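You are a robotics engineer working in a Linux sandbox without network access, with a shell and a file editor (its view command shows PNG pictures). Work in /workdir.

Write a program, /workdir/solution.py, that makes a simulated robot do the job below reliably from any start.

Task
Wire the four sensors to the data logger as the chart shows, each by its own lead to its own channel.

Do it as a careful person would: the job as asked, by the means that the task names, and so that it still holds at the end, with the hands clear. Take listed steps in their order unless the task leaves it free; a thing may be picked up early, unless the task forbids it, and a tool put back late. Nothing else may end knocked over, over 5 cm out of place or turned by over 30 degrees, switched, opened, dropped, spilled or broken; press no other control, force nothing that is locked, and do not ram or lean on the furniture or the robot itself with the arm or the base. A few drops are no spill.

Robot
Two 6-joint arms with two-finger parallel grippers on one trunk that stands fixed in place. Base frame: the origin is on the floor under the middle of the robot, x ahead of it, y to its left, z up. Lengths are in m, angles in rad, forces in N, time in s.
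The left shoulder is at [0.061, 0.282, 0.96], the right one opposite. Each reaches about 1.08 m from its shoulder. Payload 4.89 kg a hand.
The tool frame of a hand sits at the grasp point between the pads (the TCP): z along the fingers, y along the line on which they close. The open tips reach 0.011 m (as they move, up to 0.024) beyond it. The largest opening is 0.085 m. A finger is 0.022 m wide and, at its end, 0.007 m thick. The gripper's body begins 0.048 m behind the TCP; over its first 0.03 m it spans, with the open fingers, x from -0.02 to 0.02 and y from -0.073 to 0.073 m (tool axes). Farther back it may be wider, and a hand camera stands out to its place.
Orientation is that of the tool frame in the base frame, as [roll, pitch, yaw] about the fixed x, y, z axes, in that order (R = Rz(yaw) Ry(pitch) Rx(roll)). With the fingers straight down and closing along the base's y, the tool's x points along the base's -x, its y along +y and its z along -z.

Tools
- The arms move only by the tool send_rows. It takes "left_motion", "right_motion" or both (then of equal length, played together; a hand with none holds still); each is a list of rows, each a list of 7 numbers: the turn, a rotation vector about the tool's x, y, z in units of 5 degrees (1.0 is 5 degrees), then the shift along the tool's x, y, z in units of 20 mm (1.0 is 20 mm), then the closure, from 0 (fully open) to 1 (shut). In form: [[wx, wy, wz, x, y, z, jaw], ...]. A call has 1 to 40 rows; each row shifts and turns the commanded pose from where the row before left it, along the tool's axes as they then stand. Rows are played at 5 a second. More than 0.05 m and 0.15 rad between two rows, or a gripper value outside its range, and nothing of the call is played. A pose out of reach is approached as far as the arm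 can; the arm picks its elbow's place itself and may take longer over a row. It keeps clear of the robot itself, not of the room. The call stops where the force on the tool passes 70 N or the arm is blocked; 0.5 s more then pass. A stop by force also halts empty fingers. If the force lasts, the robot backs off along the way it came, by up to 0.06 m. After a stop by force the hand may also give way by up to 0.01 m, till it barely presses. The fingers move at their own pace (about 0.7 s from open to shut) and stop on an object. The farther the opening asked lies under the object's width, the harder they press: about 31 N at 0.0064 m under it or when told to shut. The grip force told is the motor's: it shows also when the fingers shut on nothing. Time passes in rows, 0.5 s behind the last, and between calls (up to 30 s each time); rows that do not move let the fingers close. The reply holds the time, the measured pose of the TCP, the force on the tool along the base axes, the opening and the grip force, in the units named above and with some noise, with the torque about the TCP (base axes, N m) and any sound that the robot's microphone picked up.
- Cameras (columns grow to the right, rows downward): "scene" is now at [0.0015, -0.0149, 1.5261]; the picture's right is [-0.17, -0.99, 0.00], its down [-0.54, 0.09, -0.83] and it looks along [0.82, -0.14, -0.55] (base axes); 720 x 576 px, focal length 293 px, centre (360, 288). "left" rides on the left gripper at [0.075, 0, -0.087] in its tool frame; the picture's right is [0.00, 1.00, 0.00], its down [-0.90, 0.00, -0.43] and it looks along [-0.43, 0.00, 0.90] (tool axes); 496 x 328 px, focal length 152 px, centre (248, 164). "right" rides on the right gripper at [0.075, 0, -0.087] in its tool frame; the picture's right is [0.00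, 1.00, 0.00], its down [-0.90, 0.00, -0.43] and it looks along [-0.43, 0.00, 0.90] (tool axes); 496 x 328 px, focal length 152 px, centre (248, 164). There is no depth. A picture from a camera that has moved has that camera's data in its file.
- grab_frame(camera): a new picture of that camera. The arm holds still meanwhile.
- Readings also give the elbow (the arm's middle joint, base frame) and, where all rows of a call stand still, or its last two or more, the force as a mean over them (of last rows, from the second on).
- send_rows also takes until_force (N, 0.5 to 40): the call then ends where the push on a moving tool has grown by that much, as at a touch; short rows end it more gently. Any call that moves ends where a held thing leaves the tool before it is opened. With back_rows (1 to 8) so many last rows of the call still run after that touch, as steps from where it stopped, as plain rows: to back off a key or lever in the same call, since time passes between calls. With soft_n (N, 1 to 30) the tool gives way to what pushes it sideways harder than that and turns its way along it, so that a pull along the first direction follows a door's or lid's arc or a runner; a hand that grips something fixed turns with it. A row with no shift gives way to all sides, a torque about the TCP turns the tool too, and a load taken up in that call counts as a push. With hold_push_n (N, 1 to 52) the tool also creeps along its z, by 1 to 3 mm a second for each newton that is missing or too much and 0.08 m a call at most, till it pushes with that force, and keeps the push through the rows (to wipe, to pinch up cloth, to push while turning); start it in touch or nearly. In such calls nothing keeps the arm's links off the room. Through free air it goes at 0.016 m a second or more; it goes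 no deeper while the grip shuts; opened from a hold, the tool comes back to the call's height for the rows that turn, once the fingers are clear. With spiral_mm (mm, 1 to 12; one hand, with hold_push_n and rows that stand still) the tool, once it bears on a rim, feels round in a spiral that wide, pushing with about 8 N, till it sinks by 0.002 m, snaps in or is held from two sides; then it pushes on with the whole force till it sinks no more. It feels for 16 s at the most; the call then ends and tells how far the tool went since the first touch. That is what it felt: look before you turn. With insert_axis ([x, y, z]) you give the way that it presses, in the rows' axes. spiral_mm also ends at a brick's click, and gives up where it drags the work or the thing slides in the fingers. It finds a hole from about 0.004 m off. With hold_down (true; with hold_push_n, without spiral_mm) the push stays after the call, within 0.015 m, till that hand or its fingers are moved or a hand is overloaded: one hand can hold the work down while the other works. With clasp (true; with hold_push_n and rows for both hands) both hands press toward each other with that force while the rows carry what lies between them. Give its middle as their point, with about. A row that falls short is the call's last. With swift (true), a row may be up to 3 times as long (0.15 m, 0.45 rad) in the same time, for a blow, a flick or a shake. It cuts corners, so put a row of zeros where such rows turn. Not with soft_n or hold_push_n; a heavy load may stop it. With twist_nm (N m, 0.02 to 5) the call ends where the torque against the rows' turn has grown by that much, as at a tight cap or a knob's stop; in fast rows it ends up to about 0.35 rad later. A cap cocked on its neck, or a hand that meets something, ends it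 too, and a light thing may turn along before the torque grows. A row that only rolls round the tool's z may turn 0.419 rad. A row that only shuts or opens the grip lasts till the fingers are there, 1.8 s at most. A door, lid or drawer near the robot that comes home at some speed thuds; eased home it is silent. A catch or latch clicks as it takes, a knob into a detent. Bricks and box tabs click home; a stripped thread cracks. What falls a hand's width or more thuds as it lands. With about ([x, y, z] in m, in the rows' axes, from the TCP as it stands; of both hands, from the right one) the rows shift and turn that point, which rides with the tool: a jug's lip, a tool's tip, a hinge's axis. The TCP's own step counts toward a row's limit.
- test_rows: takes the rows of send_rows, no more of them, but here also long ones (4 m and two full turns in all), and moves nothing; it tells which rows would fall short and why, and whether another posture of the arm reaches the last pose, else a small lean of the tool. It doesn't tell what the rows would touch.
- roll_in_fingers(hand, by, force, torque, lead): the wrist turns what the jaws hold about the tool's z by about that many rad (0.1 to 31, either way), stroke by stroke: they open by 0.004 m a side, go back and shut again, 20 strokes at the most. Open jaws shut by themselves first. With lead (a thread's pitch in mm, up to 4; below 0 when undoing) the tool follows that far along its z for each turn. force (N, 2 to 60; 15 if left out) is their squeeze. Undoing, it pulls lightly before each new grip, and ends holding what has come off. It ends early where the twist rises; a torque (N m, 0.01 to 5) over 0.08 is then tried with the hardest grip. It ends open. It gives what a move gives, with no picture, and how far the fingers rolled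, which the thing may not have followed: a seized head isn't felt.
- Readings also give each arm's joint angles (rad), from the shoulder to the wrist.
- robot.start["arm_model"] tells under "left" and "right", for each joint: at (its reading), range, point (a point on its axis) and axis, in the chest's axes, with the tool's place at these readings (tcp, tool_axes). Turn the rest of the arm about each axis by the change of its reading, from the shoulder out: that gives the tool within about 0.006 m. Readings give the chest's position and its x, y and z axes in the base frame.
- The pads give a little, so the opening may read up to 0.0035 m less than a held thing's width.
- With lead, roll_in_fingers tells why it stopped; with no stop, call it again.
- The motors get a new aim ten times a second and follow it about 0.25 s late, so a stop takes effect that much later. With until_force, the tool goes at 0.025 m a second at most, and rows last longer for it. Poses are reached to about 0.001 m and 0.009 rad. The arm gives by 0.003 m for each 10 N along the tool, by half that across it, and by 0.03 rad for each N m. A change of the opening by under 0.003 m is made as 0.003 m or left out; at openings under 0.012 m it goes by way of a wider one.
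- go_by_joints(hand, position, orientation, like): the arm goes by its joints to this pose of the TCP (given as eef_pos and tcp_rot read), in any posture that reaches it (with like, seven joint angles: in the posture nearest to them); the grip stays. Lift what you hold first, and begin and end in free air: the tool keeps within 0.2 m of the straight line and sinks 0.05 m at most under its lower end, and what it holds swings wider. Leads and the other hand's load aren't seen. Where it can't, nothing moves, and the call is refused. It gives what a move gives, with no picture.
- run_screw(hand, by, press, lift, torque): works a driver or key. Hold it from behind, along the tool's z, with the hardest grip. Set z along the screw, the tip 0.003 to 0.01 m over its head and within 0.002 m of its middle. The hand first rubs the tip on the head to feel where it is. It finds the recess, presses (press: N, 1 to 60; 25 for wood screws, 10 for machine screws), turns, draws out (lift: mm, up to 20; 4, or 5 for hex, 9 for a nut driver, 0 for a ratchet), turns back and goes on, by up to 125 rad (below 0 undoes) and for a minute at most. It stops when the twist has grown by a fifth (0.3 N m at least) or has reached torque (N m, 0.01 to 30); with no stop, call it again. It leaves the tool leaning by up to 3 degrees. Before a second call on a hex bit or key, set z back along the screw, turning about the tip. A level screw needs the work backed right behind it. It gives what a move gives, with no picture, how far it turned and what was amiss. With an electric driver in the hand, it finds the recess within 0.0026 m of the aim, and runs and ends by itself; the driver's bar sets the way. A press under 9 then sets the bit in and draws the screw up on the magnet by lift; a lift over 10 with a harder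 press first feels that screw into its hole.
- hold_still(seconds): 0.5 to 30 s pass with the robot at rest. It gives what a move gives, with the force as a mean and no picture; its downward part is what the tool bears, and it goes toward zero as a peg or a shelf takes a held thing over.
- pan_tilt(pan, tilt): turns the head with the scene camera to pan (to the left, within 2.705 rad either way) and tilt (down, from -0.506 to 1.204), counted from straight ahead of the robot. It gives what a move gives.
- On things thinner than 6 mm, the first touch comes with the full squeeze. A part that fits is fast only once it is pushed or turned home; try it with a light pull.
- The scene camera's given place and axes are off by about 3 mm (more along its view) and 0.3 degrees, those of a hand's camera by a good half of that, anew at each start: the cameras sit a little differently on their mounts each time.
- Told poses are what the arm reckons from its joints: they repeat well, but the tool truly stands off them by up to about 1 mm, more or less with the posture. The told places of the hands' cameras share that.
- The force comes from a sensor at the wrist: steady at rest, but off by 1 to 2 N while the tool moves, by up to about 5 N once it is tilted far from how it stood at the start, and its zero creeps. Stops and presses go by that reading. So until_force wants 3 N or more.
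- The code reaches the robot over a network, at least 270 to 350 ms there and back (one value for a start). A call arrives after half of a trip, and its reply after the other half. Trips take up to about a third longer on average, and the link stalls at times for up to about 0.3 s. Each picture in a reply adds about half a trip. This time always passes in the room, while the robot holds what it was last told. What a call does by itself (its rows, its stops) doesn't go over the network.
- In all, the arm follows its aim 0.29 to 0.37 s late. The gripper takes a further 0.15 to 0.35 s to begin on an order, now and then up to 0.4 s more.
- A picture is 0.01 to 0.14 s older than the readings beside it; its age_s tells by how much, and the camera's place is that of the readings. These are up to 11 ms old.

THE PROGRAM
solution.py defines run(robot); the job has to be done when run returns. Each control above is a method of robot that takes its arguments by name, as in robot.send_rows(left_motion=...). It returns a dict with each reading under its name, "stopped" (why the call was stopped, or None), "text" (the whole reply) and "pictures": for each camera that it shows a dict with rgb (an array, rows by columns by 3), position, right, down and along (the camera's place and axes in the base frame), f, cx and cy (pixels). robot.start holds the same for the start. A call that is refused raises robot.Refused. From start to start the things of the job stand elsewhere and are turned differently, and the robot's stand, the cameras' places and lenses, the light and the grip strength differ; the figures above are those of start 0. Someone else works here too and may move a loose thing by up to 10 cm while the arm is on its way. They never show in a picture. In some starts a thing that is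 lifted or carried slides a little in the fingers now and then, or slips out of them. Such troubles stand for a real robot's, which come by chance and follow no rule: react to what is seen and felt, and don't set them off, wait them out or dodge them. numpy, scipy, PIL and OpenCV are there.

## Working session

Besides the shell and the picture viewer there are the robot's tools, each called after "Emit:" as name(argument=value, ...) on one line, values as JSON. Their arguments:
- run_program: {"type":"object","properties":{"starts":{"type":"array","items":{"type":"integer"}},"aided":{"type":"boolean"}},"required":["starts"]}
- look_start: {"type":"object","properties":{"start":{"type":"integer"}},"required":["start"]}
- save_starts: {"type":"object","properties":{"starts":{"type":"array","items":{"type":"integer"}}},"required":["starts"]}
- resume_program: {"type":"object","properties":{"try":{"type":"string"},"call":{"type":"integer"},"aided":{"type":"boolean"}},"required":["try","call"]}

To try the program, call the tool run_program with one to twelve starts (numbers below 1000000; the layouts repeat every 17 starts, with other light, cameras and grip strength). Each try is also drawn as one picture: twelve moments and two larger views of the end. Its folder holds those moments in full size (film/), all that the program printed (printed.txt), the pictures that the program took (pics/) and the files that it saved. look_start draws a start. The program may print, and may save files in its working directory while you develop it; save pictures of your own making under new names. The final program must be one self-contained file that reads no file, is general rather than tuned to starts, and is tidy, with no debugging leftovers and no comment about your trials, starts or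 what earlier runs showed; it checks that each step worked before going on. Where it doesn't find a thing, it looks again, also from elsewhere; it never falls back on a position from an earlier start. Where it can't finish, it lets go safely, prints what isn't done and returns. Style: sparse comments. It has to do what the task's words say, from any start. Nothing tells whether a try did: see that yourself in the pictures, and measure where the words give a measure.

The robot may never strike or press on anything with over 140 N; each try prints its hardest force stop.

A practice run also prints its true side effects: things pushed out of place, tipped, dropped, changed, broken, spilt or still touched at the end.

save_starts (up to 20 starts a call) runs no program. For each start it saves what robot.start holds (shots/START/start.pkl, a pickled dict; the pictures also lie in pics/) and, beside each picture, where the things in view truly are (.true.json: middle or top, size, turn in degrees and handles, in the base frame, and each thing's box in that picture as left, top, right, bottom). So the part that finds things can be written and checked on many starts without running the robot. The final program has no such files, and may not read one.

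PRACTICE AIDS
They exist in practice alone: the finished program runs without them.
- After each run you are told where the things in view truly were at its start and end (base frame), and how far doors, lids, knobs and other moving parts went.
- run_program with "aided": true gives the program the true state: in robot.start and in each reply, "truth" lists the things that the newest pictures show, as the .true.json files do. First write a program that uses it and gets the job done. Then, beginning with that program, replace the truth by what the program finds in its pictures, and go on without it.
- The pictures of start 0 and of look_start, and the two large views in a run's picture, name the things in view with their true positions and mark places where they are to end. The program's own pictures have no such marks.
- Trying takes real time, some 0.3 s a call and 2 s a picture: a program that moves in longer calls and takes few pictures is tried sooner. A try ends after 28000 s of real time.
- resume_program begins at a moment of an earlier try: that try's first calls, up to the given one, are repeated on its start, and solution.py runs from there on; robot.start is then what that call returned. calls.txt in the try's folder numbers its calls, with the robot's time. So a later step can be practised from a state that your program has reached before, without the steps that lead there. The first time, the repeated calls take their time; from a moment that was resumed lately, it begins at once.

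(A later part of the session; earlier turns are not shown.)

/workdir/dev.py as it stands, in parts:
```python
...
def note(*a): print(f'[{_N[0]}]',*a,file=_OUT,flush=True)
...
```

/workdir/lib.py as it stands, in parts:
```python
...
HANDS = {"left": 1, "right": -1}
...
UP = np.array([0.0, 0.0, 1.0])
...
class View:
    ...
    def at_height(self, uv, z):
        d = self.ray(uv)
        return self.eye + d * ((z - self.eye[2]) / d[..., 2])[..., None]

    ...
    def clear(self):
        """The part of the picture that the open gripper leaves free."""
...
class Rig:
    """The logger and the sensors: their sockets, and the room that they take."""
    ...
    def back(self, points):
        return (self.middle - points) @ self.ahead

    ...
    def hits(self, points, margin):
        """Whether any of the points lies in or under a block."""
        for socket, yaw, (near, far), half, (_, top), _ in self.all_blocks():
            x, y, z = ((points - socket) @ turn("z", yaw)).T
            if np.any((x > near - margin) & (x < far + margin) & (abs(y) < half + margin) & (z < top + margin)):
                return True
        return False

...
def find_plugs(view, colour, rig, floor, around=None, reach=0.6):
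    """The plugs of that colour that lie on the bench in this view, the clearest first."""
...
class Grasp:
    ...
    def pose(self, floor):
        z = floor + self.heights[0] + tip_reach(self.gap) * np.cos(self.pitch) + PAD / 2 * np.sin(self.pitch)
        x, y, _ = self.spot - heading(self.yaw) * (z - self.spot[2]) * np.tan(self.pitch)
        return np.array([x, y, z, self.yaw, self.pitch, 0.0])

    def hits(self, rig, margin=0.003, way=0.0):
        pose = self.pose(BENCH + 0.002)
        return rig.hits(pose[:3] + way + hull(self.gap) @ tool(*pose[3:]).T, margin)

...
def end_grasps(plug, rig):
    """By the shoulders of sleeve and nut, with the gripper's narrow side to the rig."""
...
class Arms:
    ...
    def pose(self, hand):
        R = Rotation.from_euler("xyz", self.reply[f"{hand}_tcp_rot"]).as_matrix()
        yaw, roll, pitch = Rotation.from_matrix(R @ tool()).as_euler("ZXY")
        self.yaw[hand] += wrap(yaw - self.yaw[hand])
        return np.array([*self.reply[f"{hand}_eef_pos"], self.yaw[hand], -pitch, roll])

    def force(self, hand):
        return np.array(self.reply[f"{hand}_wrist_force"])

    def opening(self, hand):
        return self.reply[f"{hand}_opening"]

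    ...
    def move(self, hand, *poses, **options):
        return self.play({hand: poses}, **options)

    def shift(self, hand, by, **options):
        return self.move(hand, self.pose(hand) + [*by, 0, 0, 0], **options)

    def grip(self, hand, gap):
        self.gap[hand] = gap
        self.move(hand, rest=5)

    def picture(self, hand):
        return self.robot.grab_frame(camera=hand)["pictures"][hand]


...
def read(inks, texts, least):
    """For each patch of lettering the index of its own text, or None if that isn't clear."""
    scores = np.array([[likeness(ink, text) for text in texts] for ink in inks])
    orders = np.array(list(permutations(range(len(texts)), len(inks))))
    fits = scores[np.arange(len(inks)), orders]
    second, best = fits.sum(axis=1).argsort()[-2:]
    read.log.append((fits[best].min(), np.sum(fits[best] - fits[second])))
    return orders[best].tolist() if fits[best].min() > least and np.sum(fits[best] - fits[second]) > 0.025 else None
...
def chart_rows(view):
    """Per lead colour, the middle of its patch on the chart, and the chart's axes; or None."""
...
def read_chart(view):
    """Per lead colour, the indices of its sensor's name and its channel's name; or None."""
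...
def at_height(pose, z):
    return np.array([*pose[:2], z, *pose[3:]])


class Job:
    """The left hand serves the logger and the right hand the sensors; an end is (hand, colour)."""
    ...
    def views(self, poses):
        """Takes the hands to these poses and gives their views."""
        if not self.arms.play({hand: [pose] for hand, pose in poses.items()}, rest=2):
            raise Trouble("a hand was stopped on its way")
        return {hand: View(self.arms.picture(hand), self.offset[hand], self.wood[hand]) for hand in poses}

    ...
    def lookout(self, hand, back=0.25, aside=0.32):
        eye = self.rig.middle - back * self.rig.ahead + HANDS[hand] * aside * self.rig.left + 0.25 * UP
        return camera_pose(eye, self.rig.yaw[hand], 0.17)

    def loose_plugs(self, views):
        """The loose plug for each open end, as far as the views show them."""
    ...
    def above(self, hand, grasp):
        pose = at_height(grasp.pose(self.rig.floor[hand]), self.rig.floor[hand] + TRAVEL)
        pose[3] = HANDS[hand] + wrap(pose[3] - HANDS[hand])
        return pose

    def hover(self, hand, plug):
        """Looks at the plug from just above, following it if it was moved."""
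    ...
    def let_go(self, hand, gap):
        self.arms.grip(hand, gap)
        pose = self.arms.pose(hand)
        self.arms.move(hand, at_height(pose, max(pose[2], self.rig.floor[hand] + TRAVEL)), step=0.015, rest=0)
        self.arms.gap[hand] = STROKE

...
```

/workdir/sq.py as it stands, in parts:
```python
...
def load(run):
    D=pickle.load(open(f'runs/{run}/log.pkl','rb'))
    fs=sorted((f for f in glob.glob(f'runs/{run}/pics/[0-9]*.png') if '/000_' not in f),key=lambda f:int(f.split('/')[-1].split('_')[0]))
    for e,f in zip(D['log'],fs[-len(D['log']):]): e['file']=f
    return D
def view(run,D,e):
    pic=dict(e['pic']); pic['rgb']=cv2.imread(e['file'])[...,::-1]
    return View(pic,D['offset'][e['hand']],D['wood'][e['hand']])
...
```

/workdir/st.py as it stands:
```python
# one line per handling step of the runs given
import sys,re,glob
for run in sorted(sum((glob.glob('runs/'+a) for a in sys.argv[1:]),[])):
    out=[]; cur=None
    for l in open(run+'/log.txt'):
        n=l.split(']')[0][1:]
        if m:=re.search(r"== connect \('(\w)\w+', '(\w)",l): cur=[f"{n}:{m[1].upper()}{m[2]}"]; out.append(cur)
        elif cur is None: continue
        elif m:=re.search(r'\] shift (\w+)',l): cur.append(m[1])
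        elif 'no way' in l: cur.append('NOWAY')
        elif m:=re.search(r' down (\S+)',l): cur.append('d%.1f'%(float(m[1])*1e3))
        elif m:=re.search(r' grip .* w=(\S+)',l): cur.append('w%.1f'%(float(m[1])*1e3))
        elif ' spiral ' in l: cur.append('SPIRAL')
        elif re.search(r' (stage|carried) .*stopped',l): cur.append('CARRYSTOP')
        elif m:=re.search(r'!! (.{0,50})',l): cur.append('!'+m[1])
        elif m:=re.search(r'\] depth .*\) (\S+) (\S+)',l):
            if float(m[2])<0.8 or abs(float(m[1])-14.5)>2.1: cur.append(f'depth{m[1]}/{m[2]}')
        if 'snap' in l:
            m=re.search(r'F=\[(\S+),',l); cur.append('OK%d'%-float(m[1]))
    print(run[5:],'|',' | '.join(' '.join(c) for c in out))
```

Emit:
run_program(starts=[10,11,12,13,14,15,16,1,2], aided=true)

```text
start 10: the program ran to its end; ended at 831 s after 350 calls; force stops 0; side effects: none; picture: runs/013_start10/film.png
truly, at the start (base frame, m): green lead middle [0.755, 0.013, 0.743]; green plug middle [0.792, 0.332, 0.747], turned 173.0 degrees; green plug middle [0.719, -0.306, 0.747], turned 173.0 degrees; yellow lead middle [0.723, -0.063, 0.743]; yellow plug middle [0.749, 0.257, 0.747], turned 174.0 degrees; yellow plug middle [0.688, -0.381, 0.747], turned -24.0 degrees; blue lead middle [0.81, -0.097, 0.743]; blue plug middle [0.801, 0.223, 0.747], turned 2.0 degrees; blue plug middle [0.819, -0.418, 0.747], turned 19.0 degrees; red lead middle [0.688, -0.141, 0.743]; red plug middle [0.671, 0.179, 0.747], turned 17.0 degrees; red plug middle [0.706, -0.461, 0.747], turned -179.0 degrees
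truly, at the end (base frame, m): green lead middle [0.714, 0.011, 0.758]; green plug middle [0.834, 0.144, 0.788], turned -35.0 degrees; green plug middle [0.835, -0.106, 0.788], turned -88.0 degrees; yellow lead middle [0.688, -0.04, 0.757]; yellow plug middle [0.835, 0.027, 0.788], turned 102.0 degrees; yellow plug middle [0.834, -0.187, 0.788], turned 96.0 degrees; blue lead middle [0.721, -0.044, 0.758]; blue plug middle [0.835, 0.182, 0.787], turned 60.0 degrees; blue plug middle [0.836, -0.269, 0.788], turned -90.0 degrees; red lead middle [0.719, -0.121, 0.761]; red plug middle [0.836, 0.104, 0.788], turned 76.0 degrees; red plug middle [0.836, -0.351, 0.788], turned -90.0 degrees
OIL PRESSURE: green lead to CH 2
THROTTLE: yellow lead to CH 5
WHEEL SPEED: blue lead to CH 1
DAMPER TRAVEL: red lead to CH 3
seated 8 setbacks 9

start 11: the program ran to its end; ended at 675 s after 297 calls; force stops 0; side effects: none; picture: runs/013_start11/film.png
truly, at the start (base frame, m): green lead middle [0.799, -0.066, 0.743]; green plug middle [0.812, 0.254, 0.747], turned 177.0 degrees; green plug middle [0.789, -0.385, 0.747], turned 178.0 degrees; yellow lead middle [0.845, -0.196, 0.745]; yellow plug middle [0.838, 0.124, 0.747], turned 2.0 degrees; yellow plug middle [0.86, -0.516, 0.747], turned -173.0 degrees; blue lead middle [0.815, -0.085, 0.744]; blue plug middle [0.758, 0.23, 0.747], turned 8.0 degrees; blue plug middle [0.868, -0.4, 0.747], turned -173.0 degrees; red lead middle [0.737, -0.205, 0.743]; red plug middle [0.715, 0.115, 0.747], turned -177.0 degrees; red plug middle [0.759, -0.525, 0.747], turned -176.0 degrees
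truly, at the end (base frame, m): green lead middle [0.758, -0.051, 0.759]; green plug middle [0.885, 0.094, 0.788], turned 40.0 degrees; green plug middle [0.886, -0.156, 0.788], turned -90.0 degrees; yellow lead middle [0.79, -0.177, 0.759]; yellow plug middle [0.885, -0.023, 0.787], turned 97.0 degrees; yellow plug middle [0.884, -0.237, 0.788], turned 91.0 degrees; blue lead middle [0.767, -0.09, 0.76]; blue plug middle [0.886, 0.133, 0.788], turned -86.0 degrees; blue plug middle [0.884, -0.319, 0.788], turned -88.0 degrees; red lead middle [0.767, -0.171, 0.762]; red plug middle [0.886, 0.054, 0.788], turned -11.0 degrees; red plug middle [0.885, -0.401, 0.788], turned -93.0 degrees; channel chart middle [1.128, -0.26, 0.873], turned -75.0 degrees
OIL PRESSURE: green lead to CH 2
THROTTLE: yellow lead to CH 5
WHEEL SPEED: blue lead to CH 1
DAMPER TRAVEL: red lead to CH 3
seated 8 setbacks 5

start 12: the program ran to its end; ended at 722 s after 311 calls; force stops 0; side effects: none; picture: runs/013_start12/film.png
truly, at the start (base frame, m): green lead middle [0.833, -0.006, 0.743]; green plug middle [0.849, 0.315, 0.747], turned 177.0 degrees; green plug middle [0.818, -0.326, 0.747], turned 177.0 degrees; yellow lead middle [0.65, -0.004, 0.743]; yellow plug middle [0.654, 0.317, 0.747], turned 178.0 degrees; yellow plug middle [0.645, -0.325, 0.747], turned 177.0 degrees; blue lead middle [0.804, -0.106, 0.743]; blue plug middle [0.8, 0.215, 0.747], turned 1.0 degrees; blue plug middle [0.809, -0.427, 0.747], turned 178.0 degrees; red lead middle [0.683, -0.136, 0.743]; red plug middle [0.676, 0.185, 0.747], turned -179.0 degrees; red plug middle [0.691, -0.456, 0.747], turned -179.0 degrees
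truly, at the end (base frame, m): green lead middle [0.709, 0.031, 0.762]; green plug middle [0.834, 0.144, 0.788], turned -93.0 degrees; green plug middle [0.835, -0.106, 0.788], turned 102.0 degrees; yellow lead middle [0.675, -0.082, 0.759]; yellow plug middle [0.836, 0.027, 0.788], turned -1.0 degrees; yellow plug middle [0.836, -0.187, 0.788], turned -90.0 degrees; blue lead middle [0.719, -0.045, 0.759]; blue plug middle [0.834, 0.182, 0.788], turned -75.0 degrees; blue plug middle [0.836, -0.269, 0.788], turned -91.0 degrees; red lead middle [0.717, -0.115, 0.76]; red plug middle [0.836, 0.105, 0.788], turned -85.0 degrees; red plug middle [0.834, -0.351, 0.788], turned -88.0 degrees
OIL PRESSURE: green lead to CH 2
THROTTLE: yellow lead to CH 5
WHEEL SPEED: blue lead to CH 1
DAMPER TRAVEL: red lead to CH 3
seated 8 setbacks 6

start 13: the program ran to its end; ended at 772 s after 332 calls; force stops 0; side effects: none; picture: runs/013_start13/film.png
truly, at the start (base frame, m): green lead middle [0.772, 0.097, 0.744]; green plug middle [0.708, 0.41, 0.747], turned 9.0 degrees; green plug middle [0.821, -0.216, 0.747], turned 178.0 degrees; yellow lead middle [0.727, -0.038, 0.743]; yellow plug middle [0.706, 0.281, 0.747], turned -170.0 degrees; yellow plug middle [0.731, -0.358, 0.747], turned 178.0 degrees; blue lead middle [0.814, -0.083, 0.743]; blue plug middle [0.817, 0.237, 0.747], turned 0.0 degrees; blue plug middle [0.811, -0.404, 0.747], turned 177.0 degrees; red lead middle [0.779, 0.072, 0.744]; red plug middle [0.78, 0.393, 0.747], turned 3.0 degrees; red plug middle [0.77, -0.249, 0.747], turned 180.0 degrees
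truly, at the end (base frame, m): green lead middle [0.743, 0.006, 0.766]; green plug middle [0.836, 0.194, 0.788], turned -90.0 degrees; green plug middle [0.835, -0.056, 0.788], turned -93.0 degrees; yellow lead middle [0.676, -0.035, 0.759]; yellow plug middle [0.836, 0.077, 0.788], turned 73.0 degrees; yellow plug middle [0.835, -0.137, 0.787], turned 109.0 degrees; blue lead middle [0.744, -0.014, 0.753]; blue plug middle [0.835, 0.232, 0.788], turned 77.0 degrees; blue plug middle [0.827, -0.309, 0.747], turned -150.0 degrees; red lead middle [0.738, -0.045, 0.761]; red plug middle [0.836, 0.155, 0.788], turned -98.0 degrees; red plug middle [0.835, -0.301, 0.788], turned -90.0 degrees
OIL PRESSURE: green lead to CH 2
THROTTLE: yellow lead to CH 5
WHEEL SPEED: blue lead to CH 1
DAMPER TRAVEL: red lead to CH 3
seated 7 setbacks 15

start 14: the program ran to its end; ended at 60 s after 35 calls; force stops 0; side effects: none; picture: runs/013_start14/film.png
truly, at the start (base frame, m): green lead middle [0.803, -0.052, 0.744]; green plug middle [0.829, 0.259, 0.747], turned 10.0 degrees; green plug middle [0.737, -0.36, 0.747], turned 180.0 degrees; yellow lead middle [0.8, -0.043, 0.743]; yellow plug middle [0.762, 0.271, 0.747], turned -1.0 degrees; yellow plug middle [0.812, -0.355, 0.747], turned -10.0 degrees; blue lead middle [0.775, -0.087, 0.744]; blue plug middle [0.739, 0.23, 0.747], turned 2.0 degrees; blue plug middle [0.797, -0.406, 0.747], turned 175.0 degrees; red lead middle [0.694, -0.153, 0.743]; red plug middle [0.675, 0.168, 0.747], turned -177.0 degrees; red plug middle [0.712, -0.473, 0.747], turned -177.0 degrees
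truly, at the end (base frame, m): green lead middle [0.803, -0.052, 0.744]; green plug middle [0.829, 0.259, 0.747], turned 10.0 degrees; green plug middle [0.737, -0.36, 0.747], turned 180.0 degrees; yellow lead middle [0.8, -0.043, 0.743]; yellow plug middle [0.762, 0.271, 0.747], turned -1.0 degrees; yellow plug middle [0.812, -0.355, 0.747], turned -10.0 degrees; blue lead middle [0.775, -0.087, 0.744]; blue plug middle [0.739, 0.23, 0.747], turned 2.0 degrees; blue plug middle [0.797, -0.406, 0.747], turned 175.0 degrees; red lead middle [0.694, -0.153, 0.743]; red plug middle [0.675, 0.168, 0.747], turned -177.0 degrees; red plug middle [0.712, -0.473, 0.747], turned -177.0 degrees; channel chart middle [1.061, -0.282, 0.873], turned -93.0 degrees
Stopped: the chart couldn't be read
seated 0 setbacks 0

start 15: the program ran to its end; ended at 859 s after 356 calls; force stops 0; side effects: none; picture: runs/013_start15/film.png
truly, at the start (base frame, m): green lead middle [0.871, -0.079, 0.743]; green plug middle [0.875, 0.241, 0.747], turned 73.0 degrees; green plug middle [0.874, -0.399, 0.747], turned -173.0 degrees; yellow lead middle [0.839, 0.029, 0.744]; yellow plug middle [0.789, 0.345, 0.747], turned -172.0 degrees; yellow plug middle [0.888, -0.287, 0.747], turned 4.0 degrees; blue lead middle [0.757, 0.067, 0.743]; blue plug middle [0.694, 0.382, 0.747], turned 12.0 degrees; blue plug middle [0.821, -0.247, 0.747], turned -171.0 degrees; red lead middle [0.685, -0.01, 0.743]; red plug middle [0.677, 0.31, 0.747], turned -179.0 degrees; red plug middle [0.694, -0.331, 0.747], turned -179.0 degrees
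truly, at the end (base frame, m): green lead middle [0.776, -0.001, 0.761]; green plug middle [0.885, 0.193, 0.787], turned -54.0 degrees; green plug middle [0.885, -0.055, 0.788], turned -95.0 degrees; yellow lead middle [0.779, -0.024, 0.761]; yellow plug middle [0.886, 0.077, 0.788], turned -91.0 degrees; yellow plug middle [0.884, -0.138, 0.788], turned 91.0 degrees; blue lead middle [0.77, 0.005, 0.757]; blue plug middle [0.885, 0.232, 0.787], turned -32.0 degrees; blue plug middle [0.885, -0.219, 0.787], turned -101.0 degrees; red lead middle [0.77, -0.068, 0.761]; red plug middle [0.886, 0.154, 0.788], turned 59.0 degrees; red plug middle [0.886, -0.301, 0.788], turned -91.0 degrees
OIL PRESSURE: green lead to CH 2
THROTTLE: yellow lead to CH 5
WHEEL SPEED: blue lead to CH 1
DAMPER TRAVEL: red lead to CH 3
seated 8 setbacks 9

start 16: the program ran to its end; ended at 796 s after 344 calls; force stops 0; side effects: none; picture: runs/013_start16/film.png
truly, at the start (base frame, m): green lead middle [0.648, 0.09, 0.743]; green plug middle [0.669, 0.41, 0.747], turned 170.0 degrees; green plug middle [0.629, -0.23, 0.747], turned 175.0 degrees; yellow lead middle [0.737, 0.116, 0.743]; yellow plug middle [0.757, 0.432, 0.747], turned -175.0 degrees; yellow plug middle [0.706, -0.201, 0.747], turned -9.0 degrees; blue lead middle [0.76, 0.073, 0.744]; blue plug middle [0.709, 0.382, 0.747], turned 177.0 degrees; blue plug middle [0.814, -0.238, 0.747], turned 9.0 degrees; red lead middle [0.695, -0.015, 0.744]; red plug middle [0.638, 0.301, 0.747], turned -162.0 degrees; red plug middle [0.747, -0.331, 0.747], turned 10.0 degrees
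truly, at the end (base frame, m): green lead middle [0.68, 0.101, 0.759]; green plug middle [0.835, 0.243, 0.787], turned 0.0 degrees; green plug middle [0.835, -0.005, 0.788], turned -79.0 degrees; yellow lead middle [0.72, 0.079, 0.764]; yellow plug middle [0.835, 0.127, 0.788], turned 125.0 degrees; yellow plug middle [0.836, -0.087, 0.788], turned 90.0 degrees; blue lead middle [0.718, 0.053, 0.758]; blue plug middle [0.836, 0.282, 0.788], turned 79.0 degrees; blue plug middle [0.835, -0.169, 0.788], turned -93.0 degrees; red lead middle [0.719, -0.016, 0.76]; red plug middle [0.836, 0.205, 0.788], turned 79.0 degrees; red plug middle [0.836, -0.251, 0.788], turned -83.0 degrees
OIL PRESSURE: green lead to CH 2
THROTTLE: yellow lead to CH 5
WHEEL SPEED: blue lead to CH 1
DAMPER TRAVEL: red lead to CH 3
seated 8 setbacks 8

start 1: the program ran to its end; ended at 852 s after 347 calls; force stops 0; side effects: none; picture: runs/013_start1/film.png
truly, at the start (base frame, m): green lead middle [0.807, -0.064, 0.743]; green plug middle [0.781, 0.255, 0.747], turned -176.0 degrees; green plug middle [0.833, -0.383, 0.747], turned -175.0 degrees; yellow lead middle [0.711, -0.076, 0.743]; yellow plug middle [0.697, 0.244, 0.747], turned -178.0 degrees; yellow plug middle [0.724, -0.397, 0.747], turned 180.0 degrees; blue lead middle [0.802, -0.165, 0.744]; blue plug middle [0.805, 0.156, 0.747], turned -176.0 degrees; blue plug middle [0.798, -0.486, 0.747], turned 0.0 degrees; red lead middle [0.657, -0.175, 0.743]; red plug middle [0.653, 0.146, 0.747], turned 180.0 degrees; red plug middle [0.66, -0.496, 0.747], turned -180.0 degrees
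truly, at the end (base frame, m): green lead middle [0.719, -0.075, 0.757]; green plug middle [0.835, 0.094, 0.788], turned 74.0 degrees; green plug middle [0.834, -0.155, 0.787], turned -104.0 degrees; yellow lead middle [0.689, -0.123, 0.759]; yellow plug middle [0.835, -0.023, 0.788], turned 77.0 degrees; yellow plug middle [0.835, -0.237, 0.788], turned -85.0 degrees; blue lead middle [0.716, -0.093, 0.758]; blue plug middle [0.835, 0.132, 0.787], turned 70.0 degrees; blue plug middle [0.835, -0.318, 0.788], turned -101.0 degrees; red lead middle [0.718, -0.17, 0.764]; red plug middle [0.836, 0.055, 0.788], turned 84.0 degrees; red plug middle [0.836, -0.401, 0.788], turned -87.0 degrees
OIL PRESSURE: green lead to CH 2
THROTTLE: yellow lead to CH 5
WHEEL SPEED: blue lead to CH 1
DAMPER TRAVEL: red lead to CH 3
seated 8 setbacks 9

start 2: the program ran to its end; ended at 694 s after 287 calls; force stops 0; side effects: none; picture: runs/013_start2/film.png
truly, at the start (base frame, m): green lead middle [0.792, -0.01, 0.743]; green plug middle [0.761, 0.308, 0.747], turned -166.0 degrees; green plug middle [0.798, -0.33, 0.747], turned 179.0 degrees; yellow lead middle [0.817, 0.116, 0.744]; yellow plug middle [0.786, 0.433, 0.747], turned -169.0 degrees; yellow plug middle [0.886, -0.192, 0.747], turned 20.0 degrees; blue lead middle [0.856, 0.046, 0.743]; blue plug middle [0.846, 0.361, 0.747], turned 1.0 degrees; blue plug middle [0.862, -0.266, 0.747], turned -165.0 degrees; red lead middle [0.719, 0.068, 0.743]; red plug middle [0.708, 0.389, 0.747], turned -179.0 degrees; red plug middle [0.731, -0.252, 0.747], turned -178.0 degrees
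truly, at the end (base frame, m): green lead middle [0.772, 0.056, 0.761]; green plug middle [0.885, 0.243, 0.788], turned 8.0 degrees; green plug middle [0.885, -0.005, 0.788], turned -90.0 degrees; yellow lead middle [0.791, 0.097, 0.766]; yellow plug middle [0.886, 0.127, 0.788], turned -86.0 degrees; yellow plug middle [0.885, -0.087, 0.787], turned 148.0 degrees; blue lead middle [0.771, 0.047, 0.758]; blue plug middle [0.886, 0.282, 0.788], turned -89.0 degrees; blue plug middle [0.885, -0.169, 0.787], turned -165.0 degrees; red lead middle [0.77, -0.015, 0.763]; red plug middle [0.886, 0.205, 0.788], turned -77.0 degrees; red plug middle [0.886, -0.251, 0.788], turned -94.0 degrees
OIL PRESSURE: green lead to CH 2
THROTTLE: yellow lead to CH 5
WHEEL SPEED: blue lead to CH 1
DAMPER TRAVEL: red lead to CH 3
seated 8 setbacks 4
```

```bash
cd /workdir; python3 st.py '013_*' | sed 's/!stopped in row . (\w* hand): the held thing left /LEFT/g; s/![a-z]* hand out of reach, approached as far as the a*/REACH/g'; grep -h " read " runs/013_*/log.txt; ls runs/013_start14/pics | grep png | tr '\n' ' '
```

```text
013_start1 | 27:Lb ends d11.4 w27.9 | 41:Lb d1.6 w14.1 OK15 | 65:Rg ends d6.6 LEFTw26.4 | 76:Rb ends d7.9 w27.6 LEFTCARRYSTOP | 89:Rb ends d8.1 LEFTw25.5 | 101:Rg ends d6.8 w26.4 | 112:Rg ends d7.4 LEFTw25.2 | 123:Lr d1.5 w14.1 OK19 | 148:Ly d1.6 w14.1 OK17 | 172:Lg d1.4 w14.1 OK18 | 197:Rb shallow d4.0 w14.1 | 210:Rb d-1.3 w14.1 OK12 depth12.0/0.99 | 233:Ry d-0.6 w13.5 OK14 | 257:Rg ends d8.3 w27.9 LEFTCARRYSTOP | 270:Rg ends d6.4 w27.9 | 283:Rg d-1.3 w13.5 OK13 | 306:Rr d0.0 w13.5 OK17 depth12.0/0.99 depth12.0/0.99
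013_start10 | 27:Lb shallow d3.5 w14.0 | 40:Lb d1.7 w14.0 OK14 | 64:Lr d1.6 w14.0 OK13 | 88:Ly d1.6 w14.0 OK11 | 112:Lg d1.7 w14.0 OK14 | 136:Ry ends d10.7 LEFTw25.4 | 148:Rb ends d10.3 LEFTw25.4 | 160:Ry shallow d3.8 w14.8 | 173:Ry d0.9 w13.7 OK11 | 197:Rg d0.8 w14.0 OK11 | 221:Rb ends d8.2 LEFTw26.1 | 232:Rb ends d8.3 w29.6 LEFTCARRYSTOP | 245:Rb ends d7.8 w29.6 CARRYSTOP | 258:Rb ends d7.3 w30.0 LEFTCARRYSTOP | 271:Rb cord d0.9 w3.9 | 285:Rb d0.8 w13.7 OK16 | 310:Rr d1.1 w14.0 OK11 depth12.0/1.0 depth12.0/1.0
013_start11 | 27:Ly ends d10.8 w22.0 | 39:Rb cord d1.3 w3.1 | 53:Rb ends d11.3 LEFTw25.1 | 65:Ly ends d11.1 LEFT w23.2 | 77:Ly shallow d3.9 w13.6 | 90:Ly d1.1 w13.6 OK12 REACH | 115:Lr d1.1 w13.9 OK18 | 140:Lb d1.4 w13.9 OK10 | 164:Lg d1.2 w13.9 OK10 | 187:Rg d1.3 w13.9 OK13 | 211:Ry d1.3 w13.9 OK8 | 233:Rb d1.1 w13.9 OK16 | 257:Rr d1.3 w13.6 OK14 REACH
013_start12 | 27:Rg ends d11.3 w27.9 | 41:Rg d1.3 w13.9 OK16 | 66:Lb ends d12.0 w27.9 | 80:Lb d1.7 w13.9 OK13 | 103:Rb ends d11.3 LEFTw26.0 | 115:Rb ends d11.1 w21.7 | 127:Ly d2.0 w13.9 OK15 | 151:Lr d2.3 w13.9 OK15 | 175:Ry d1.3 w13.9 OK10 | 198:Rb ends d11.3 LEFTw26.0 | 210:Lg d2.0 w13.9 OK10 | 233:Rb cord d1.4 w3.1 | 247:Rb d1.4 w13.6 OK17 | 272:Rr d1.4 w13.6 OK12
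013_start13 | 27:Lb ends d11.5 w28.1 | 41:Lb d1.3 w14.0 OK14 | 65:Rg ends d10.6 w28.1 | 79:Rg shallow d3.7 w13.7 | 92:Rg d0.9 w14.0 OK11 | 117:Rb ends d10.6 LEFTw25.9 | 129:Ly ends d11.6 w28.1 | 143:Ly d1.7 w14.0 OK18 | 169:Lg d1.3 w14.0 OK20 | 195:Lr d1.6 w14.0 OK14 | 219:Ry d0.4 w14.0 OK14 | 244:Rb ends d10.6 LEFTw25.9 | 256:Rb ends d10.5 LEFTw25.6 | 268:Rr d0.7 w13.7 OK17 | 292:Rb NOWAY | 297:Rb NOWAY | 302:Rb NOWAY | 307:Rb NOWAY | 312:Rb NOWAY | 317:Rb NOWAY | 322:Rb NOWAY | 327:Rb NOWAY
013_start14 | 
013_start15 | 27:Lg ends d11.1 w27.9 | 41:Lg d1.2 w14.1 OK9 | 64:Ry ends d14.4 | 74:Rg ends d10.4 LEFTw25.3 | 86:Ry ends d9.7 w27.9 | 100:Ry ends d10.6 LEFTw26.0 | 112:Lr ends d11.1 w27.9 | 126:Lr d1.1 w14.1 OK20 | 151:Lb d1.0 w14.1 OK15 | 176:Ly d0.9 w13.7 OK13 | 201:Rb shallow d5.3 w14.1 | 215:Rb d0.9 w13.7 OK20 | 240:Ry cord d0.9 w4.0 | 254:Ry cord d1.0 w2.9 | 268:Ry d1.0 w14.1 OK11 | 291:Rr d1.1 w14.1 OK20 | 316:Rg d1.0 w13.7 OK13
013_start16 | 27:Rb ends d11.8 LEFTw25.5 | 39:Lr shallow d4.3 w13.6 | 52:Lr d1.1 w14.0 OK16 | 78:Lg d1.0 w14.0 OK13 | 102:Lb d0.8 w14.0 OK13 | 126:Ly d0.9 w14.0 OK11 | 151:Rg d1.7 w14.0 OK20 | 177:Ry ends d11.7 w26.9 LEFTCARRYSTOP | 191:Ry shallow d6.0 w14.0 | 205:Ry d1.8 w14.0 OK10 | 229:Rb ends d12.0 LEFTw25.9 | 241:Rb ends d11.7 w22.0 | 253:Rb ends d11.7 LEFTw25.9 | 265:Rb cord d1.8 w3.2 | 279:Rb d1.8 w13.6 OK9 | 303:Rr d1.6 w14.0 OK17
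013_start2 | 27:Ry cord d5.6 | 37:Ry ends d7.4 w29.9 | 50:Ry d1.4 w14.0 OK12 | 74:Rb ends d11.4 w28.1 | 88:Rb d1.2 w14.0 OK9 | 112:Lr d1.7 w14.0 OK19 | 137:Lg d1.8 w14.0 OK10 | 161:Lb shallow d4.1 w13.5 | 174:Lb d1.7 w14.0 OK13 | 199:Rr d1.0 w14.0 OK17 | 224:Ly d1.8 w13.5 OK16 | 248:Rg d1.3 w13.5 OK8 REACH
[24] read [0.89 0.07 0.78 0.6  0.8  0.7  0.86 0.04]
[24] read [0.85 0.06 0.81 0.66 0.81 0.76 0.88 0.07]
[24] read [0.92 0.09 0.8  0.62 0.78 0.7  0.92 0.08]
[24] read [0.86 0.04 0.83 0.63 0.81 0.7  0.9  0.08]
[24] read [0.9  0.09 0.77 0.6  0.78 0.7  0.9  0.07]
[24] read [0.9  0.08 0.79 0.6  0.78 0.69 0.91 0.09]
[24] read [0.85 0.05 0.74 0.56 0.78 0.74 0.91 0.08]
[24] read [0.9  0.09 0.79 0.6  0.82 0.72 0.93 0.07]
000_left.png 000_right.png 000_scene.png 002_left.png 003_right.png 006_left.png 007_right.png 009_left.png 010_right.png 013_left.png 015_left.png 018_left.png 021_right.png 023_right.png 025_right.png 030_right.png 033_right.png 035_right.png 038_right.png 040_right.png 043_left.png 044_right.png 
```

```bash
cd /workdir; cat > t15.py <<'E'
from sq import *
np.set_printoptions(precision=2,suppress=True,linewidth=200)
for run in sys.argv[1:]:
    D=load(run); ims=[]
    for e in D['log']:
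        if e['tags'][3:5]==['<genexpr>','first'] and 'socket_row' not in e['tags']:
            v=view(run,D,e); read.log.clear(); chart_rows.log=None
            r=read_chart(v); print(run,e['n'],r is not None,chart_rows.log,np.array(read.log).ravel()); ims.append(v.rgb[::-1,::-1,::-1])
    if len(ims)>1: cv2.imwrite('v/a.png',np.uint8(np.hstack(ims[:3])))
E
python3 t15.py 013_start14
```

```text
013_start14 8 False (array([ 0.96, -0.24,  0.88, -0.01,  0.1 ]), np.float64(92.3589998718526)) []
013_start14 9 False None []
013_start14 24 False (array([ 0.97, -0.31,  0.86, -0.01,  0.11]), np.float64(93.89487713468263)) [0.84 0.75 0.7  0.08]
013_start14 26 False (array([ 0.97, -0.3 ,  0.86, -0.  ,  0.1 ]), np.float64(92.9939223056847)) [0.78 0.63 0.55 0.06]
013_start14 28 False (array([ 0.97, -0.33,  0.86, -0.01,  0.11]), np.float64(93.69790567772614)) [0.8  0.69 0.74 0.09]
013_start14 30 False (array([ 0.98, -0.31,  0.86, -0.01,  0.11]), np.float64(95.4855115297593)) [0.8  0.77]
013_start14 32 False (array([ 0.98, -0.29,  0.86, -0.01,  0.11]), np.float64(93.10643694667132)) [0.8 0.7]
```

View /workdir/v/a.png

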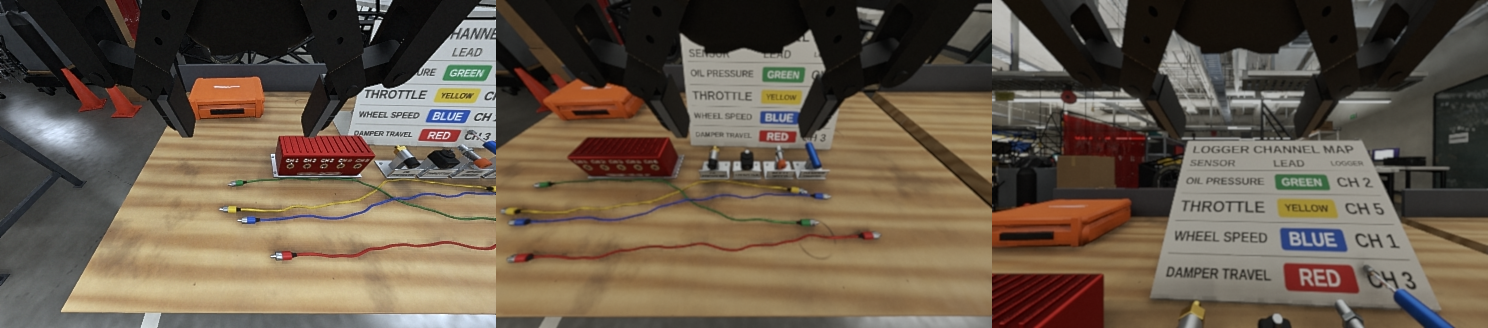

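```bash
cd /workdir; cat > t16.py <<'E'
from sq import *
import re
rows=[]
for run in sorted(glob.glob('runs/01[123]_*')):
    run=run[5:]; D=load(run); rig=Rig(D['rows']['left'],D['rows']['right']); L=open(f'runs/{run}/log.txt').read().split('\n')
    for i,l in enumerate(L):
        if '] shift ends' in l:
            n=int(l[1:l.index(']')]); e=[e for e in D['log'] if e['n']==n][0]; h,c=e['end']; v=view(run,D,e)
            blk=' '.join(L[i:i+5]); blk=blk.split('plugs')[0]
            p=min(find_plugs(v,c,rig,rig.floor[h],v.tcp,0.1),key=lambda p:np.linalg.norm(p.middle-v.tcp))
            t=min((t for t in e['truth'] if t['name']==c+' plug'),key=lambda t:np.linalg.norm(t['centre']-p.middle))
            off=np.array(re.findall(r'\[([^\]]*)\]',l)[1].split(),float)
            w=re.search(r'grip .*F=\[(.*?)\] w=(\S+) g=(\S+)',blk); d=re.search(r'down (\S+)',blk)
            if not w: continue
            ok=0.0266<float(w[2])<0.031 and 'left the tool' not in blk
            rows.append((ok,run[4:],n,h[0]+c[0],'back%.0f'%(np.linalg.norm(off)*1e3),'x%.0f'%(rig.back(p.middle)*1e3),'yaw%.0f'%(np.degrees(p.yaw)),'err%.1f'%((p.middle-t['centre'])@p.axis*1e3),t['tilt'],t['yaw'],d[1],w[1],w[2],w[3]))
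for r in sorted(rows): print(*[str(x).replace(' ','') for x in r])
E
python3 t16.py
```

```text
False start1 67 rg back8 x15 yaw-85 err1.8 90 -175.0 0.0066 0.2,-1.1,2.1 0.0264 0.1
False start1 78 rb back0 x52 yaw-82 err1.5 90 -172.0 0.0079 -0.3,-0.1,-0.4 0.0204 0.0
False start1 91 rb back0 x52 yaw-81 err1.3 90 -171.0 0.0081 0.2,-0.6,0.9 0.0255 0.0
False start1 103 rg back8 x14 yaw-84 err1.8 90 -174.0 0.0068 -0.7,-0.2,5.3 0.0264 0.3
False start1 114 rg back8 x13 yaw-84 err1.9 90 -174.0 0.0074 0.1,-0.6,-0.2 0.0252 0.0
False start1 259 rg back8 x14 yaw-81 err2.7 90 -171.0 0.0083 -0.6,-0.4,-1.2 0.0327 0.1
False start10 138 ry back8 x154 yaw-100 err-1.7 90 -8.0 0.0107 0.1,0.1,-1.2 0.0254 0.1
False start10 150 rb back8 x25 yaw-103 err-0.6 90 167.0 0.0103 -0.1,-1.1,1.9 0.0254 0.0
False start10 223 rb back8 x13 yaw-78 err-1.3 90 -168.0 0.0082 0.1,0.2,-0.3 0.0261 0.1
False start10 234 rb back8 x11 yaw-73 err-0.7 90 -163.0 0.0083 -0.1,0.2,-0.7 0.0257 0.5
False start10 247 rb back8 x11 yaw-71 err-0.0 90 -160.0 0.0078 -0.3,0.4,2.5 0.0257 0.0
False start10 260 rb back8 x12 yaw-69 err-1.3 90 -159.0 0.0073 0.0,-0.6,-0.9 0.0222 0.0
False start11 29 ly back0 x61 yaw96 err0.0 91 2.0 0.0108 -1.7,2.9,7.7 0.022 2.1
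False start11 55 rb back4 x79 yaw-95 err1.7 89 -174.0 0.0113 -0.1,-0.5,2.2 0.0251 0.0
False start11 67 ly back0 x62 yaw96 err0.4 90 -174.0 0.0111 -1.1,0.8,1.8 0.0232 0.1
False start12 105 rb back0 x42 yaw-82 err-1.6 90 -173.0 0.0113 -0.5,0.8,0.2 0.026 0.1
False start12 117 rb back0 x41 yaw-81 err-0.8 90 -172.0 0.0111 -1.5,-1.0,7.7 0.0217 0.5
False start12 200 rb back0 x40 yaw-80 err-1.1 90 -170.0 0.0113 -0.9,-1.3,1.5 0.026 0.1
False start13 119 rb back0 x38 yaw-93 err0.3 90 178.0 0.0106 -0.4,0.3,1.9 0.0259 0.3
False start13 246 rb back0 x36 yaw-88 err0.3 90 -177.0 0.0106 0.0,0.2,0.2 0.0259 0.1
False start13 258 rb back0 x35 yaw-85 err0.3 90 -175.0 0.0105 0.2,-1.4,1.6 0.0256 0.0
False start15 76 rg back8 x29 yaw-90 err-1.2 90 -179.0 0.0104 0.5,-0.1,1.2 0.0253 0.1
False start15 102 ry back8 x21 yaw-79 err-2.0 90 -167.0 0.0106 -0.7,-0.3,0.5 0.026 0.0
False start16 29 rb back0 x36 yaw-82 err0.3 90 9.0 0.0118 1.1,-0.2,0.0 0.0255 0.0
False start16 179 ry back4 x137 yaw-91 err0.0 90 1.0 0.0117 0.4,-0.7,0.9 0.0259 0.0
False start16 231 rb back0 x30 yaw-77 err0.1 90 -167.0 0.0120 0.0,-1.3,2.7 0.0259 0.0
False start16 243 rb back8 x31 yaw-69 err-0.5 90 -159.0 0.0117 -0.6,-2.5,8.7 0.022 0.8
False start16 255 rb back8 x32 yaw-67 err-0.7 90 -157.0 0.0117 0.8,-1.1,2.8 0.0259 0.1
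False start5 29 lb back0 x31 yaw92 err-1.3 90 2.0 0.0114 0.4,1.4,2.3 0.0253 0.1
False start6 29 lb back0 x63 yaw88 err-1.5 90 -1.0 0.0110 0.0,2.9,9.1 0.0221 1.4
False start7 29 lr back8 x38 yaw62 err0.8 88 160.0 0.0113 -0.2,0.0,-0.6 0.0249 0.6
False start7 43 lr back8 x37 yaw64 err0.8 88 161.0 0.0115 -0.8,-0.4,-0.4 0.022 0.0
False start7 57 lr back8 x37 yaw64 err1.0 89 160.0 0.0115 -0.1,-0.1,-0.3 0.0253 0.0
False start7 93 lr back8 x37 yaw64 err0.3 89 161.0 0.0114 -0.9,0.1,0.2 0.0256 0.1
False start8 202 rg back4 x150 yaw-101 err-1.1 90 170.0 0.0105 0.6,-2.6,7.6 0.0227 1.3
True start0 29 lg back8 x24 yaw98 err-0.9 90 7.0 0.0110 0.5,-0.4,0.1 0.0279 17.6
True start0 68 ry back0 x46 yaw-83 err-1.1 90 -172.0 0.0104 -1.0,-0.2,-1.7 0.0279 17.4
True start0 106 rg back4 x15 yaw-93 err-1.2 90 177.0 0.0083 -0.6,0.1,-0.9 0.0279 17.7
True start0 158 lr back0 x163 yaw84 err-0.5 90 -7.0 0.0111 1.0,-0.1,0.1 0.0279 17.7
True start1 29 lb back0 x45 yaw95 err-2.2 90 -176.0 0.0114 0.2,-0.2,-0.1 0.0279 16.9
True start1 272 rg back8 x12 yaw-80 err2.0 90 -171.0 0.0064 0.0,-0.4,-0.6 0.0279 17.7
True start12 29 rg back0 x32 yaw-93 err-1.0 90 177.0 0.0113 0.0,0.8,0.0 0.0279 17.6
True start12 68 lb back0 x50 yaw90 err0.4 90 1.0 0.0120 -0.1,-0.8,0.0 0.0279 18.3
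True start13 29 lb back0 x33 yaw90 err-1.5 90 0.0 0.0115 0.2,-0.2,-0.2 0.0281 16.8
True start13 67 rg back0 x25 yaw-92 err0.1 90 -2.0 0.0106 0.6,0.1,-0.4 0.0281 17.3
True start13 131 ly back0 x144 yaw102 err-1.2 90 -169.0 0.0116 -0.3,0.2,-0.3 0.0281 17.2
True start15 29 lg back4 x24 yaw91 err0.5 90 73.0 0.0111 -0.1,-0.5,-0.7 0.0279 17.2
True start15 88 ry back8 x13 yaw-89 err-0.9 90 -178.0 0.0097 -0.4,0.5,0.7 0.0279 18.8
True start15 114 lr back4 x223 yaw92 err0.2 90 -179.0 0.0111 0.1,0.2,-0.5 0.0279 17.2
True start2 39 ry back8 x15 yaw-67 err-1.6 89 18.0 0.0074 0.4,0.1,0.9 0.0296 16.1
True start2 76 rb back0 x39 yaw-83 err-1.1 90 -173.0 0.0114 -0.1,0.3,-0.4 0.0281 17.9
True start3 29 rg back4 x28 yaw-83 err-0.5 90 -173.0 0.0110 0.3,0.2,-0.1 0.0281 16.6
True start3 29 rg back4 x28 yaw-83 err-0.9 90 -173.0 0.0109 0.8,0.0,0.0 0.0281 17.1
True start3 122 lb back0 x111 yaw110 err0.8 89 -158.0 0.0112 -0.3,0.2,-0.9 0.0281 17.4
True start3 155 lb back8 x16 yaw76 err0.7 90 167.0 0.0113 0.0,0.2,-0.8 0.0281 17.2
True start5 41 ry back8 x22 yaw-103 err-0.9 90 -12.0 0.0111 -0.1,0.5,-0.3 0.0279 16.8
True start5 126 lb back8 x31 yaw79 err-1.0 90 168.0 0.0087 0.2,1.3,0.3 0.0279 18.2
True start6 41 lr back8 x174 yaw89 err-0.7 90 178.0 0.0111 -0.2,0.4,0.2 0.028 19.2
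True start6 79 lb back4 x57 yaw88 err-0.4 90 -1.0 0.0110 0.1,0.0,-0.2 0.028 18.1
True start6 208 rb back0 x22 yaw-81 err0.5 90 -170.0 0.0112 -0.2,-1.2,0.3 0.028 18.1
True start6 283 ry back0 x68 yaw-50 err0.4 90 40.0 0.0112 -0.6,-0.9,-0.4 0.028 18.1
True start7 233 lg back4 x97 yaw114 err1.3 90 -157.0 0.0114 -0.3,-0.3,-0.6 0.0279 17.0
True start8 67 ly back4 x138 yaw53 err-0.1 89 145.0 0.0112 -0.4,-0.2,0.3 0.0282 17.7
True start8 152 rb back8 x14 yaw-79 err-0.0 90 -169.0 0.0078 0.3,0.3,-0.6 0.0282 19.4
True start9 53 rb back0 x45 yaw-90 err-0.1 90 169.0 0.0112 -0.1,0.0,-0.6 0.0281 17.1
```

```bash
cd /workdir; sed -n '112,124p' runs/013_start13/calls.txt | cut -c1-150; cat > exp3.py <<'E'

import pickle as _p
def run(robot):
    D=_p.load(open(f'/workdir/runs/{RUN}/log.pkl','rb'))
    job=Job(robot); job.offset,job.wood,job.sockets=D['offset'],D['wood'],D['sockets']; job.rig=rig=Rig(D['rows']['left'],D['rows']['right'])
    hand,colour=END; arms=job.arms
    plug=job.loose_plugs(job.views({h:job.lookout(h) for h in HANDS}))[END]
    for name,gap,lift,squeeze in VARIANTS:
        plug,view=job.hover(hand,plug)
        g=[g for g in end_grasps(plug,rig) if not g.hits(rig)][0]; g.gap=gap
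        high=job.above(hand,g); low=at_height(high,g.pose(rig.floor[hand])[2]); arms.gap[hand]=gap
        arms.move(hand,high,rest=4); arms.move(hand,at_height(low,low[2]+0.015),until_force=6,rest=0); arms.move(hand,low,step=0.0015,until_force=3.5,rest=2)
        h=g.heights[0]+arms.pose(hand)[2]-low[2]; f0=arms.force(hand)
        arms.shift(hand,lift*UP,rest=1); f1=arms.force(hand); arms.picture(hand)
        arms.grip(hand,squeeze); f2=arms.force(hand); w=arms.opening(hand); gf=arms.reply[hand+'_finger_force']; arms.picture(hand)
        z=arms.pose(hand)
        ok=arms.shift(hand,0.015*UP,step=0.008,rest=2)
        note(name,f'h {h*1e3:.1f} fz {f0[2]:.1f} {f1[2]:.1f} {f2[2]:.1f} w {w*1e3:.1f} g {gf} lifted w {arms.opening(hand)*1e3:.1f}',ok,'x',round(rig.back(plug.middle)*1e3),round(plug.yaw,2))
        arms.move(hand,z,until_force=4,step=0.004); job.let_go(hand,0.038)
E
cat > mkx.sh <<'E'
#!/bin/bash
# mkx.sh exp.py "settings"
cd /workdir; cat src/[a-h]_*.py > lib.py; (cat lib.py dev.py; echo; echo "$2"; cat $1) > solution.py; python3 -m py_compile solution.py
E
chmod +x mkx.sh; ./mkx.sh exp3.py "RUN='013_start13'; END=('right','blue'); VARIANTS=[('asis',.038,.0008,.0255),('nolift',.038,0,.0255),('lift2',.038,.002,.0255),('sq27',.038,.0008,.0273),('gap32',.0325,.0005,.0255),('lift2sq27',.038,.002,.0273),('asis',.038,.0008,.0255),('down',.038,-.001,.0273)]"
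```

```text
112 264.8 s send_rows
113 266.5 s send_rows
114 266.8 s grab_frame
115 270.9 s send_rows
116 271.3 s grab_frame
117 271.8 s grab_frame
118 277.2 s send_rows
119 277.5 s grab_frame
120 282.9 s send_rows
121 286.6 s send_rows
122 289.5 s send_rows
123 290.7 s send_rows
124 293.2 s send_rows
```

Emit:
resume_program(try="013_start13", call=115)

```text
start 13: the program ran to its end; ended at 516 s after 107 calls; force stops 0; side effects: none; picture: runs/014_start13/film.png
truly, at the start (base frame, m): green lead middle [0.772, 0.097, 0.744]; green plug middle [0.708, 0.41, 0.747], turned 9.0 degrees; green plug middle [0.821, -0.216, 0.747], turned 178.0 degrees; yellow lead middle [0.727, -0.038, 0.743]; yellow plug middle [0.706, 0.281, 0.747], turned -170.0 degrees; yellow plug middle [0.731, -0.358, 0.747], turned 178.0 degrees; blue lead middle [0.814, -0.083, 0.743]; blue plug middle [0.817, 0.237, 0.747], turned 0.0 degrees; blue plug middle [0.811, -0.404, 0.747], turned 177.0 degrees; red lead middle [0.779, 0.072, 0.744]; red plug middle [0.78, 0.393, 0.747], turned 3.0 degrees; red plug middle [0.77, -0.249, 0.747], turned 180.0 degrees
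truly, at the end (base frame, m): green lead middle [0.741, 0.11, 0.752]; green plug middle [0.708, 0.406, 0.747], turned 9.0 degrees; green plug middle [0.835, -0.056, 0.788], turned -100.0 degrees; yellow lead middle [0.727, -0.038, 0.743]; yellow plug middle [0.706, 0.281, 0.747], turned -169.0 degrees; yellow plug middle [0.731, -0.358, 0.747], turned -179.0 degrees; blue lead middle [0.748, 0.027, 0.752]; blue plug middle [0.835, 0.233, 0.787], turned 75.0 degrees; blue plug middle [0.818, -0.27, 0.747], turned -170.0 degrees; red lead middle [0.762, 0.069, 0.744]; red plug middle [0.782, 0.387, 0.747], turned 1.0 degrees; red plug middle [0.772, -0.248, 0.747], turned -175.0 degrees; channel chart middle [1.115, -0.22, 0.873], turned -77.0 degrees
```

```bash
cd /workdir; cut -c1-150 runs/014_start13/log.txt | grep -v hover; ls runs/014_start13/pics/*right.png | tr '\n' ' ' | sed 's#runs/014_start13/pics/##g'; python3 - <<'E'
import cv2,glob,numpy as np,pickle
D=pickle.load(open('/workdir/runs/014_start13/log.pkl','rb'))
fs=sorted((f for f in glob.glob('/workdir/runs/014_start13/pics/[0-9]*.png') if '/000_' not in f),key=lambda f:int(f.split('/')[-1].split('_')[0]))[-len(D['log']):]
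P=[f for e,f in zip(D['log'],fs) if 'hover' not in e['tags'] and 'views' not in e['tags']]
ims=[cv2.resize(cv2.imread(f)[150:215,208:288][::-1,::-1],None,fx=4,fy=4,interpolation=cv2.INTER_CUBIC) for f in P]
ims=[np.uint8(255*(im/255.)**0.6) for im in ims]
cv2.imwrite('/workdir/v/a.png',np.vstack([np.hstack(ims[k:k+4]) for k in range(0,len(ims)-3,4)]))
E
```

```text
[0] asis h 10.8 fz 1.0 0.1 -0.2 w 25.6 g 0.1 lifted w 25.6 True x 38 -1.61
[0] nolift h 10.6 fz 1.5 0.8 1.9 w 25.6 g 0.0 lifted w 25.2 True x 36 -1.54
[0] lift2 h 10.4 fz 0.8 -0.3 0.3 w 25.6 g 0.1 lifted w 25.6 True x 34 -1.49
[0] sq27 h 10.6 fz 0.8 0.1 2.9 w 28.1 g 2.2 lifted w 26.6 True x 33 -1.47
[0] gap32 h 10.8 fz 2.4 0.4 1.3 w 25.9 g 0.0 lifted w 25.9 True x 33 -1.46
[0] lift2sq27 h 10.5 fz 1.2 0.1 1.0 w 27.7 g 1.3 lifted w 27.4 True x 32 -1.45
[0] asis h 10.5 fz 1.3 0.2 2.7 w 22.0 g 0.1 lifted w 25.6 True x 32 -1.44
[0] down h 10.6 fz 1.2 2.7 3.1 w 28.1 g 0.0 lifted w 27.4 True x 31 -1.42
149_right.png 151_right.png 157_right.png 159_right.png 166_right.png 172_right.png 174_right.png 181_right.png 186_right.png 188_right.png 195_right.png 201_right.png 203_right.png 210_right.png 215_right.png 217_right.png 224_right.png 230_right.png 232_right.png 238_right.png 244_right.png 246_right.png 252_right.png 258_right.png 260_right.png Traceback (most recent call last):
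  File "<stdin>", line 2, in <module>
FileNotFoundError: [Errno 2] No such file or directory: '/workdir/runs/014_start13/log.pkl'
```

View /workdir/v/a.png

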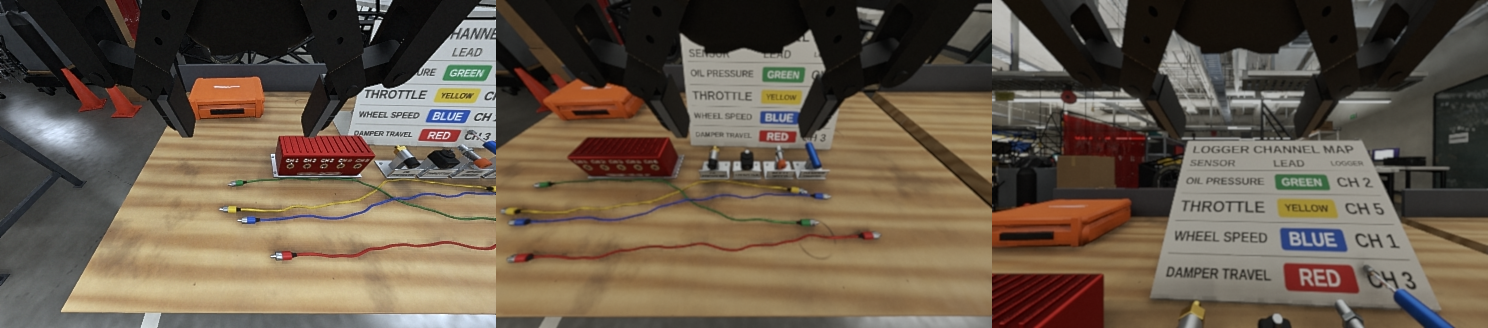

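```bash
cd /workdir; python3 - <<'E'
import cv2,numpy as np
P=[f'/workdir/runs/014_start13/pics/{n}_right.png' for n in (157,159,172,174,186,188,201,203)]
ims=[cv2.resize(cv2.imread(f)[150:215,208:288][::-1,::-1],None,fx=4,fy=4,interpolation=cv2.INTER_CUBIC) for f in P]
ims=[np.uint8(255*(im/255.)**0.6) for im in ims]
cv2.imwrite('/workdir/v/a.png',np.vstack([np.hstack(ims[k:k+4]) for k in range(0,len(ims)-3,4)]))
E
```

```text
(no output)
```

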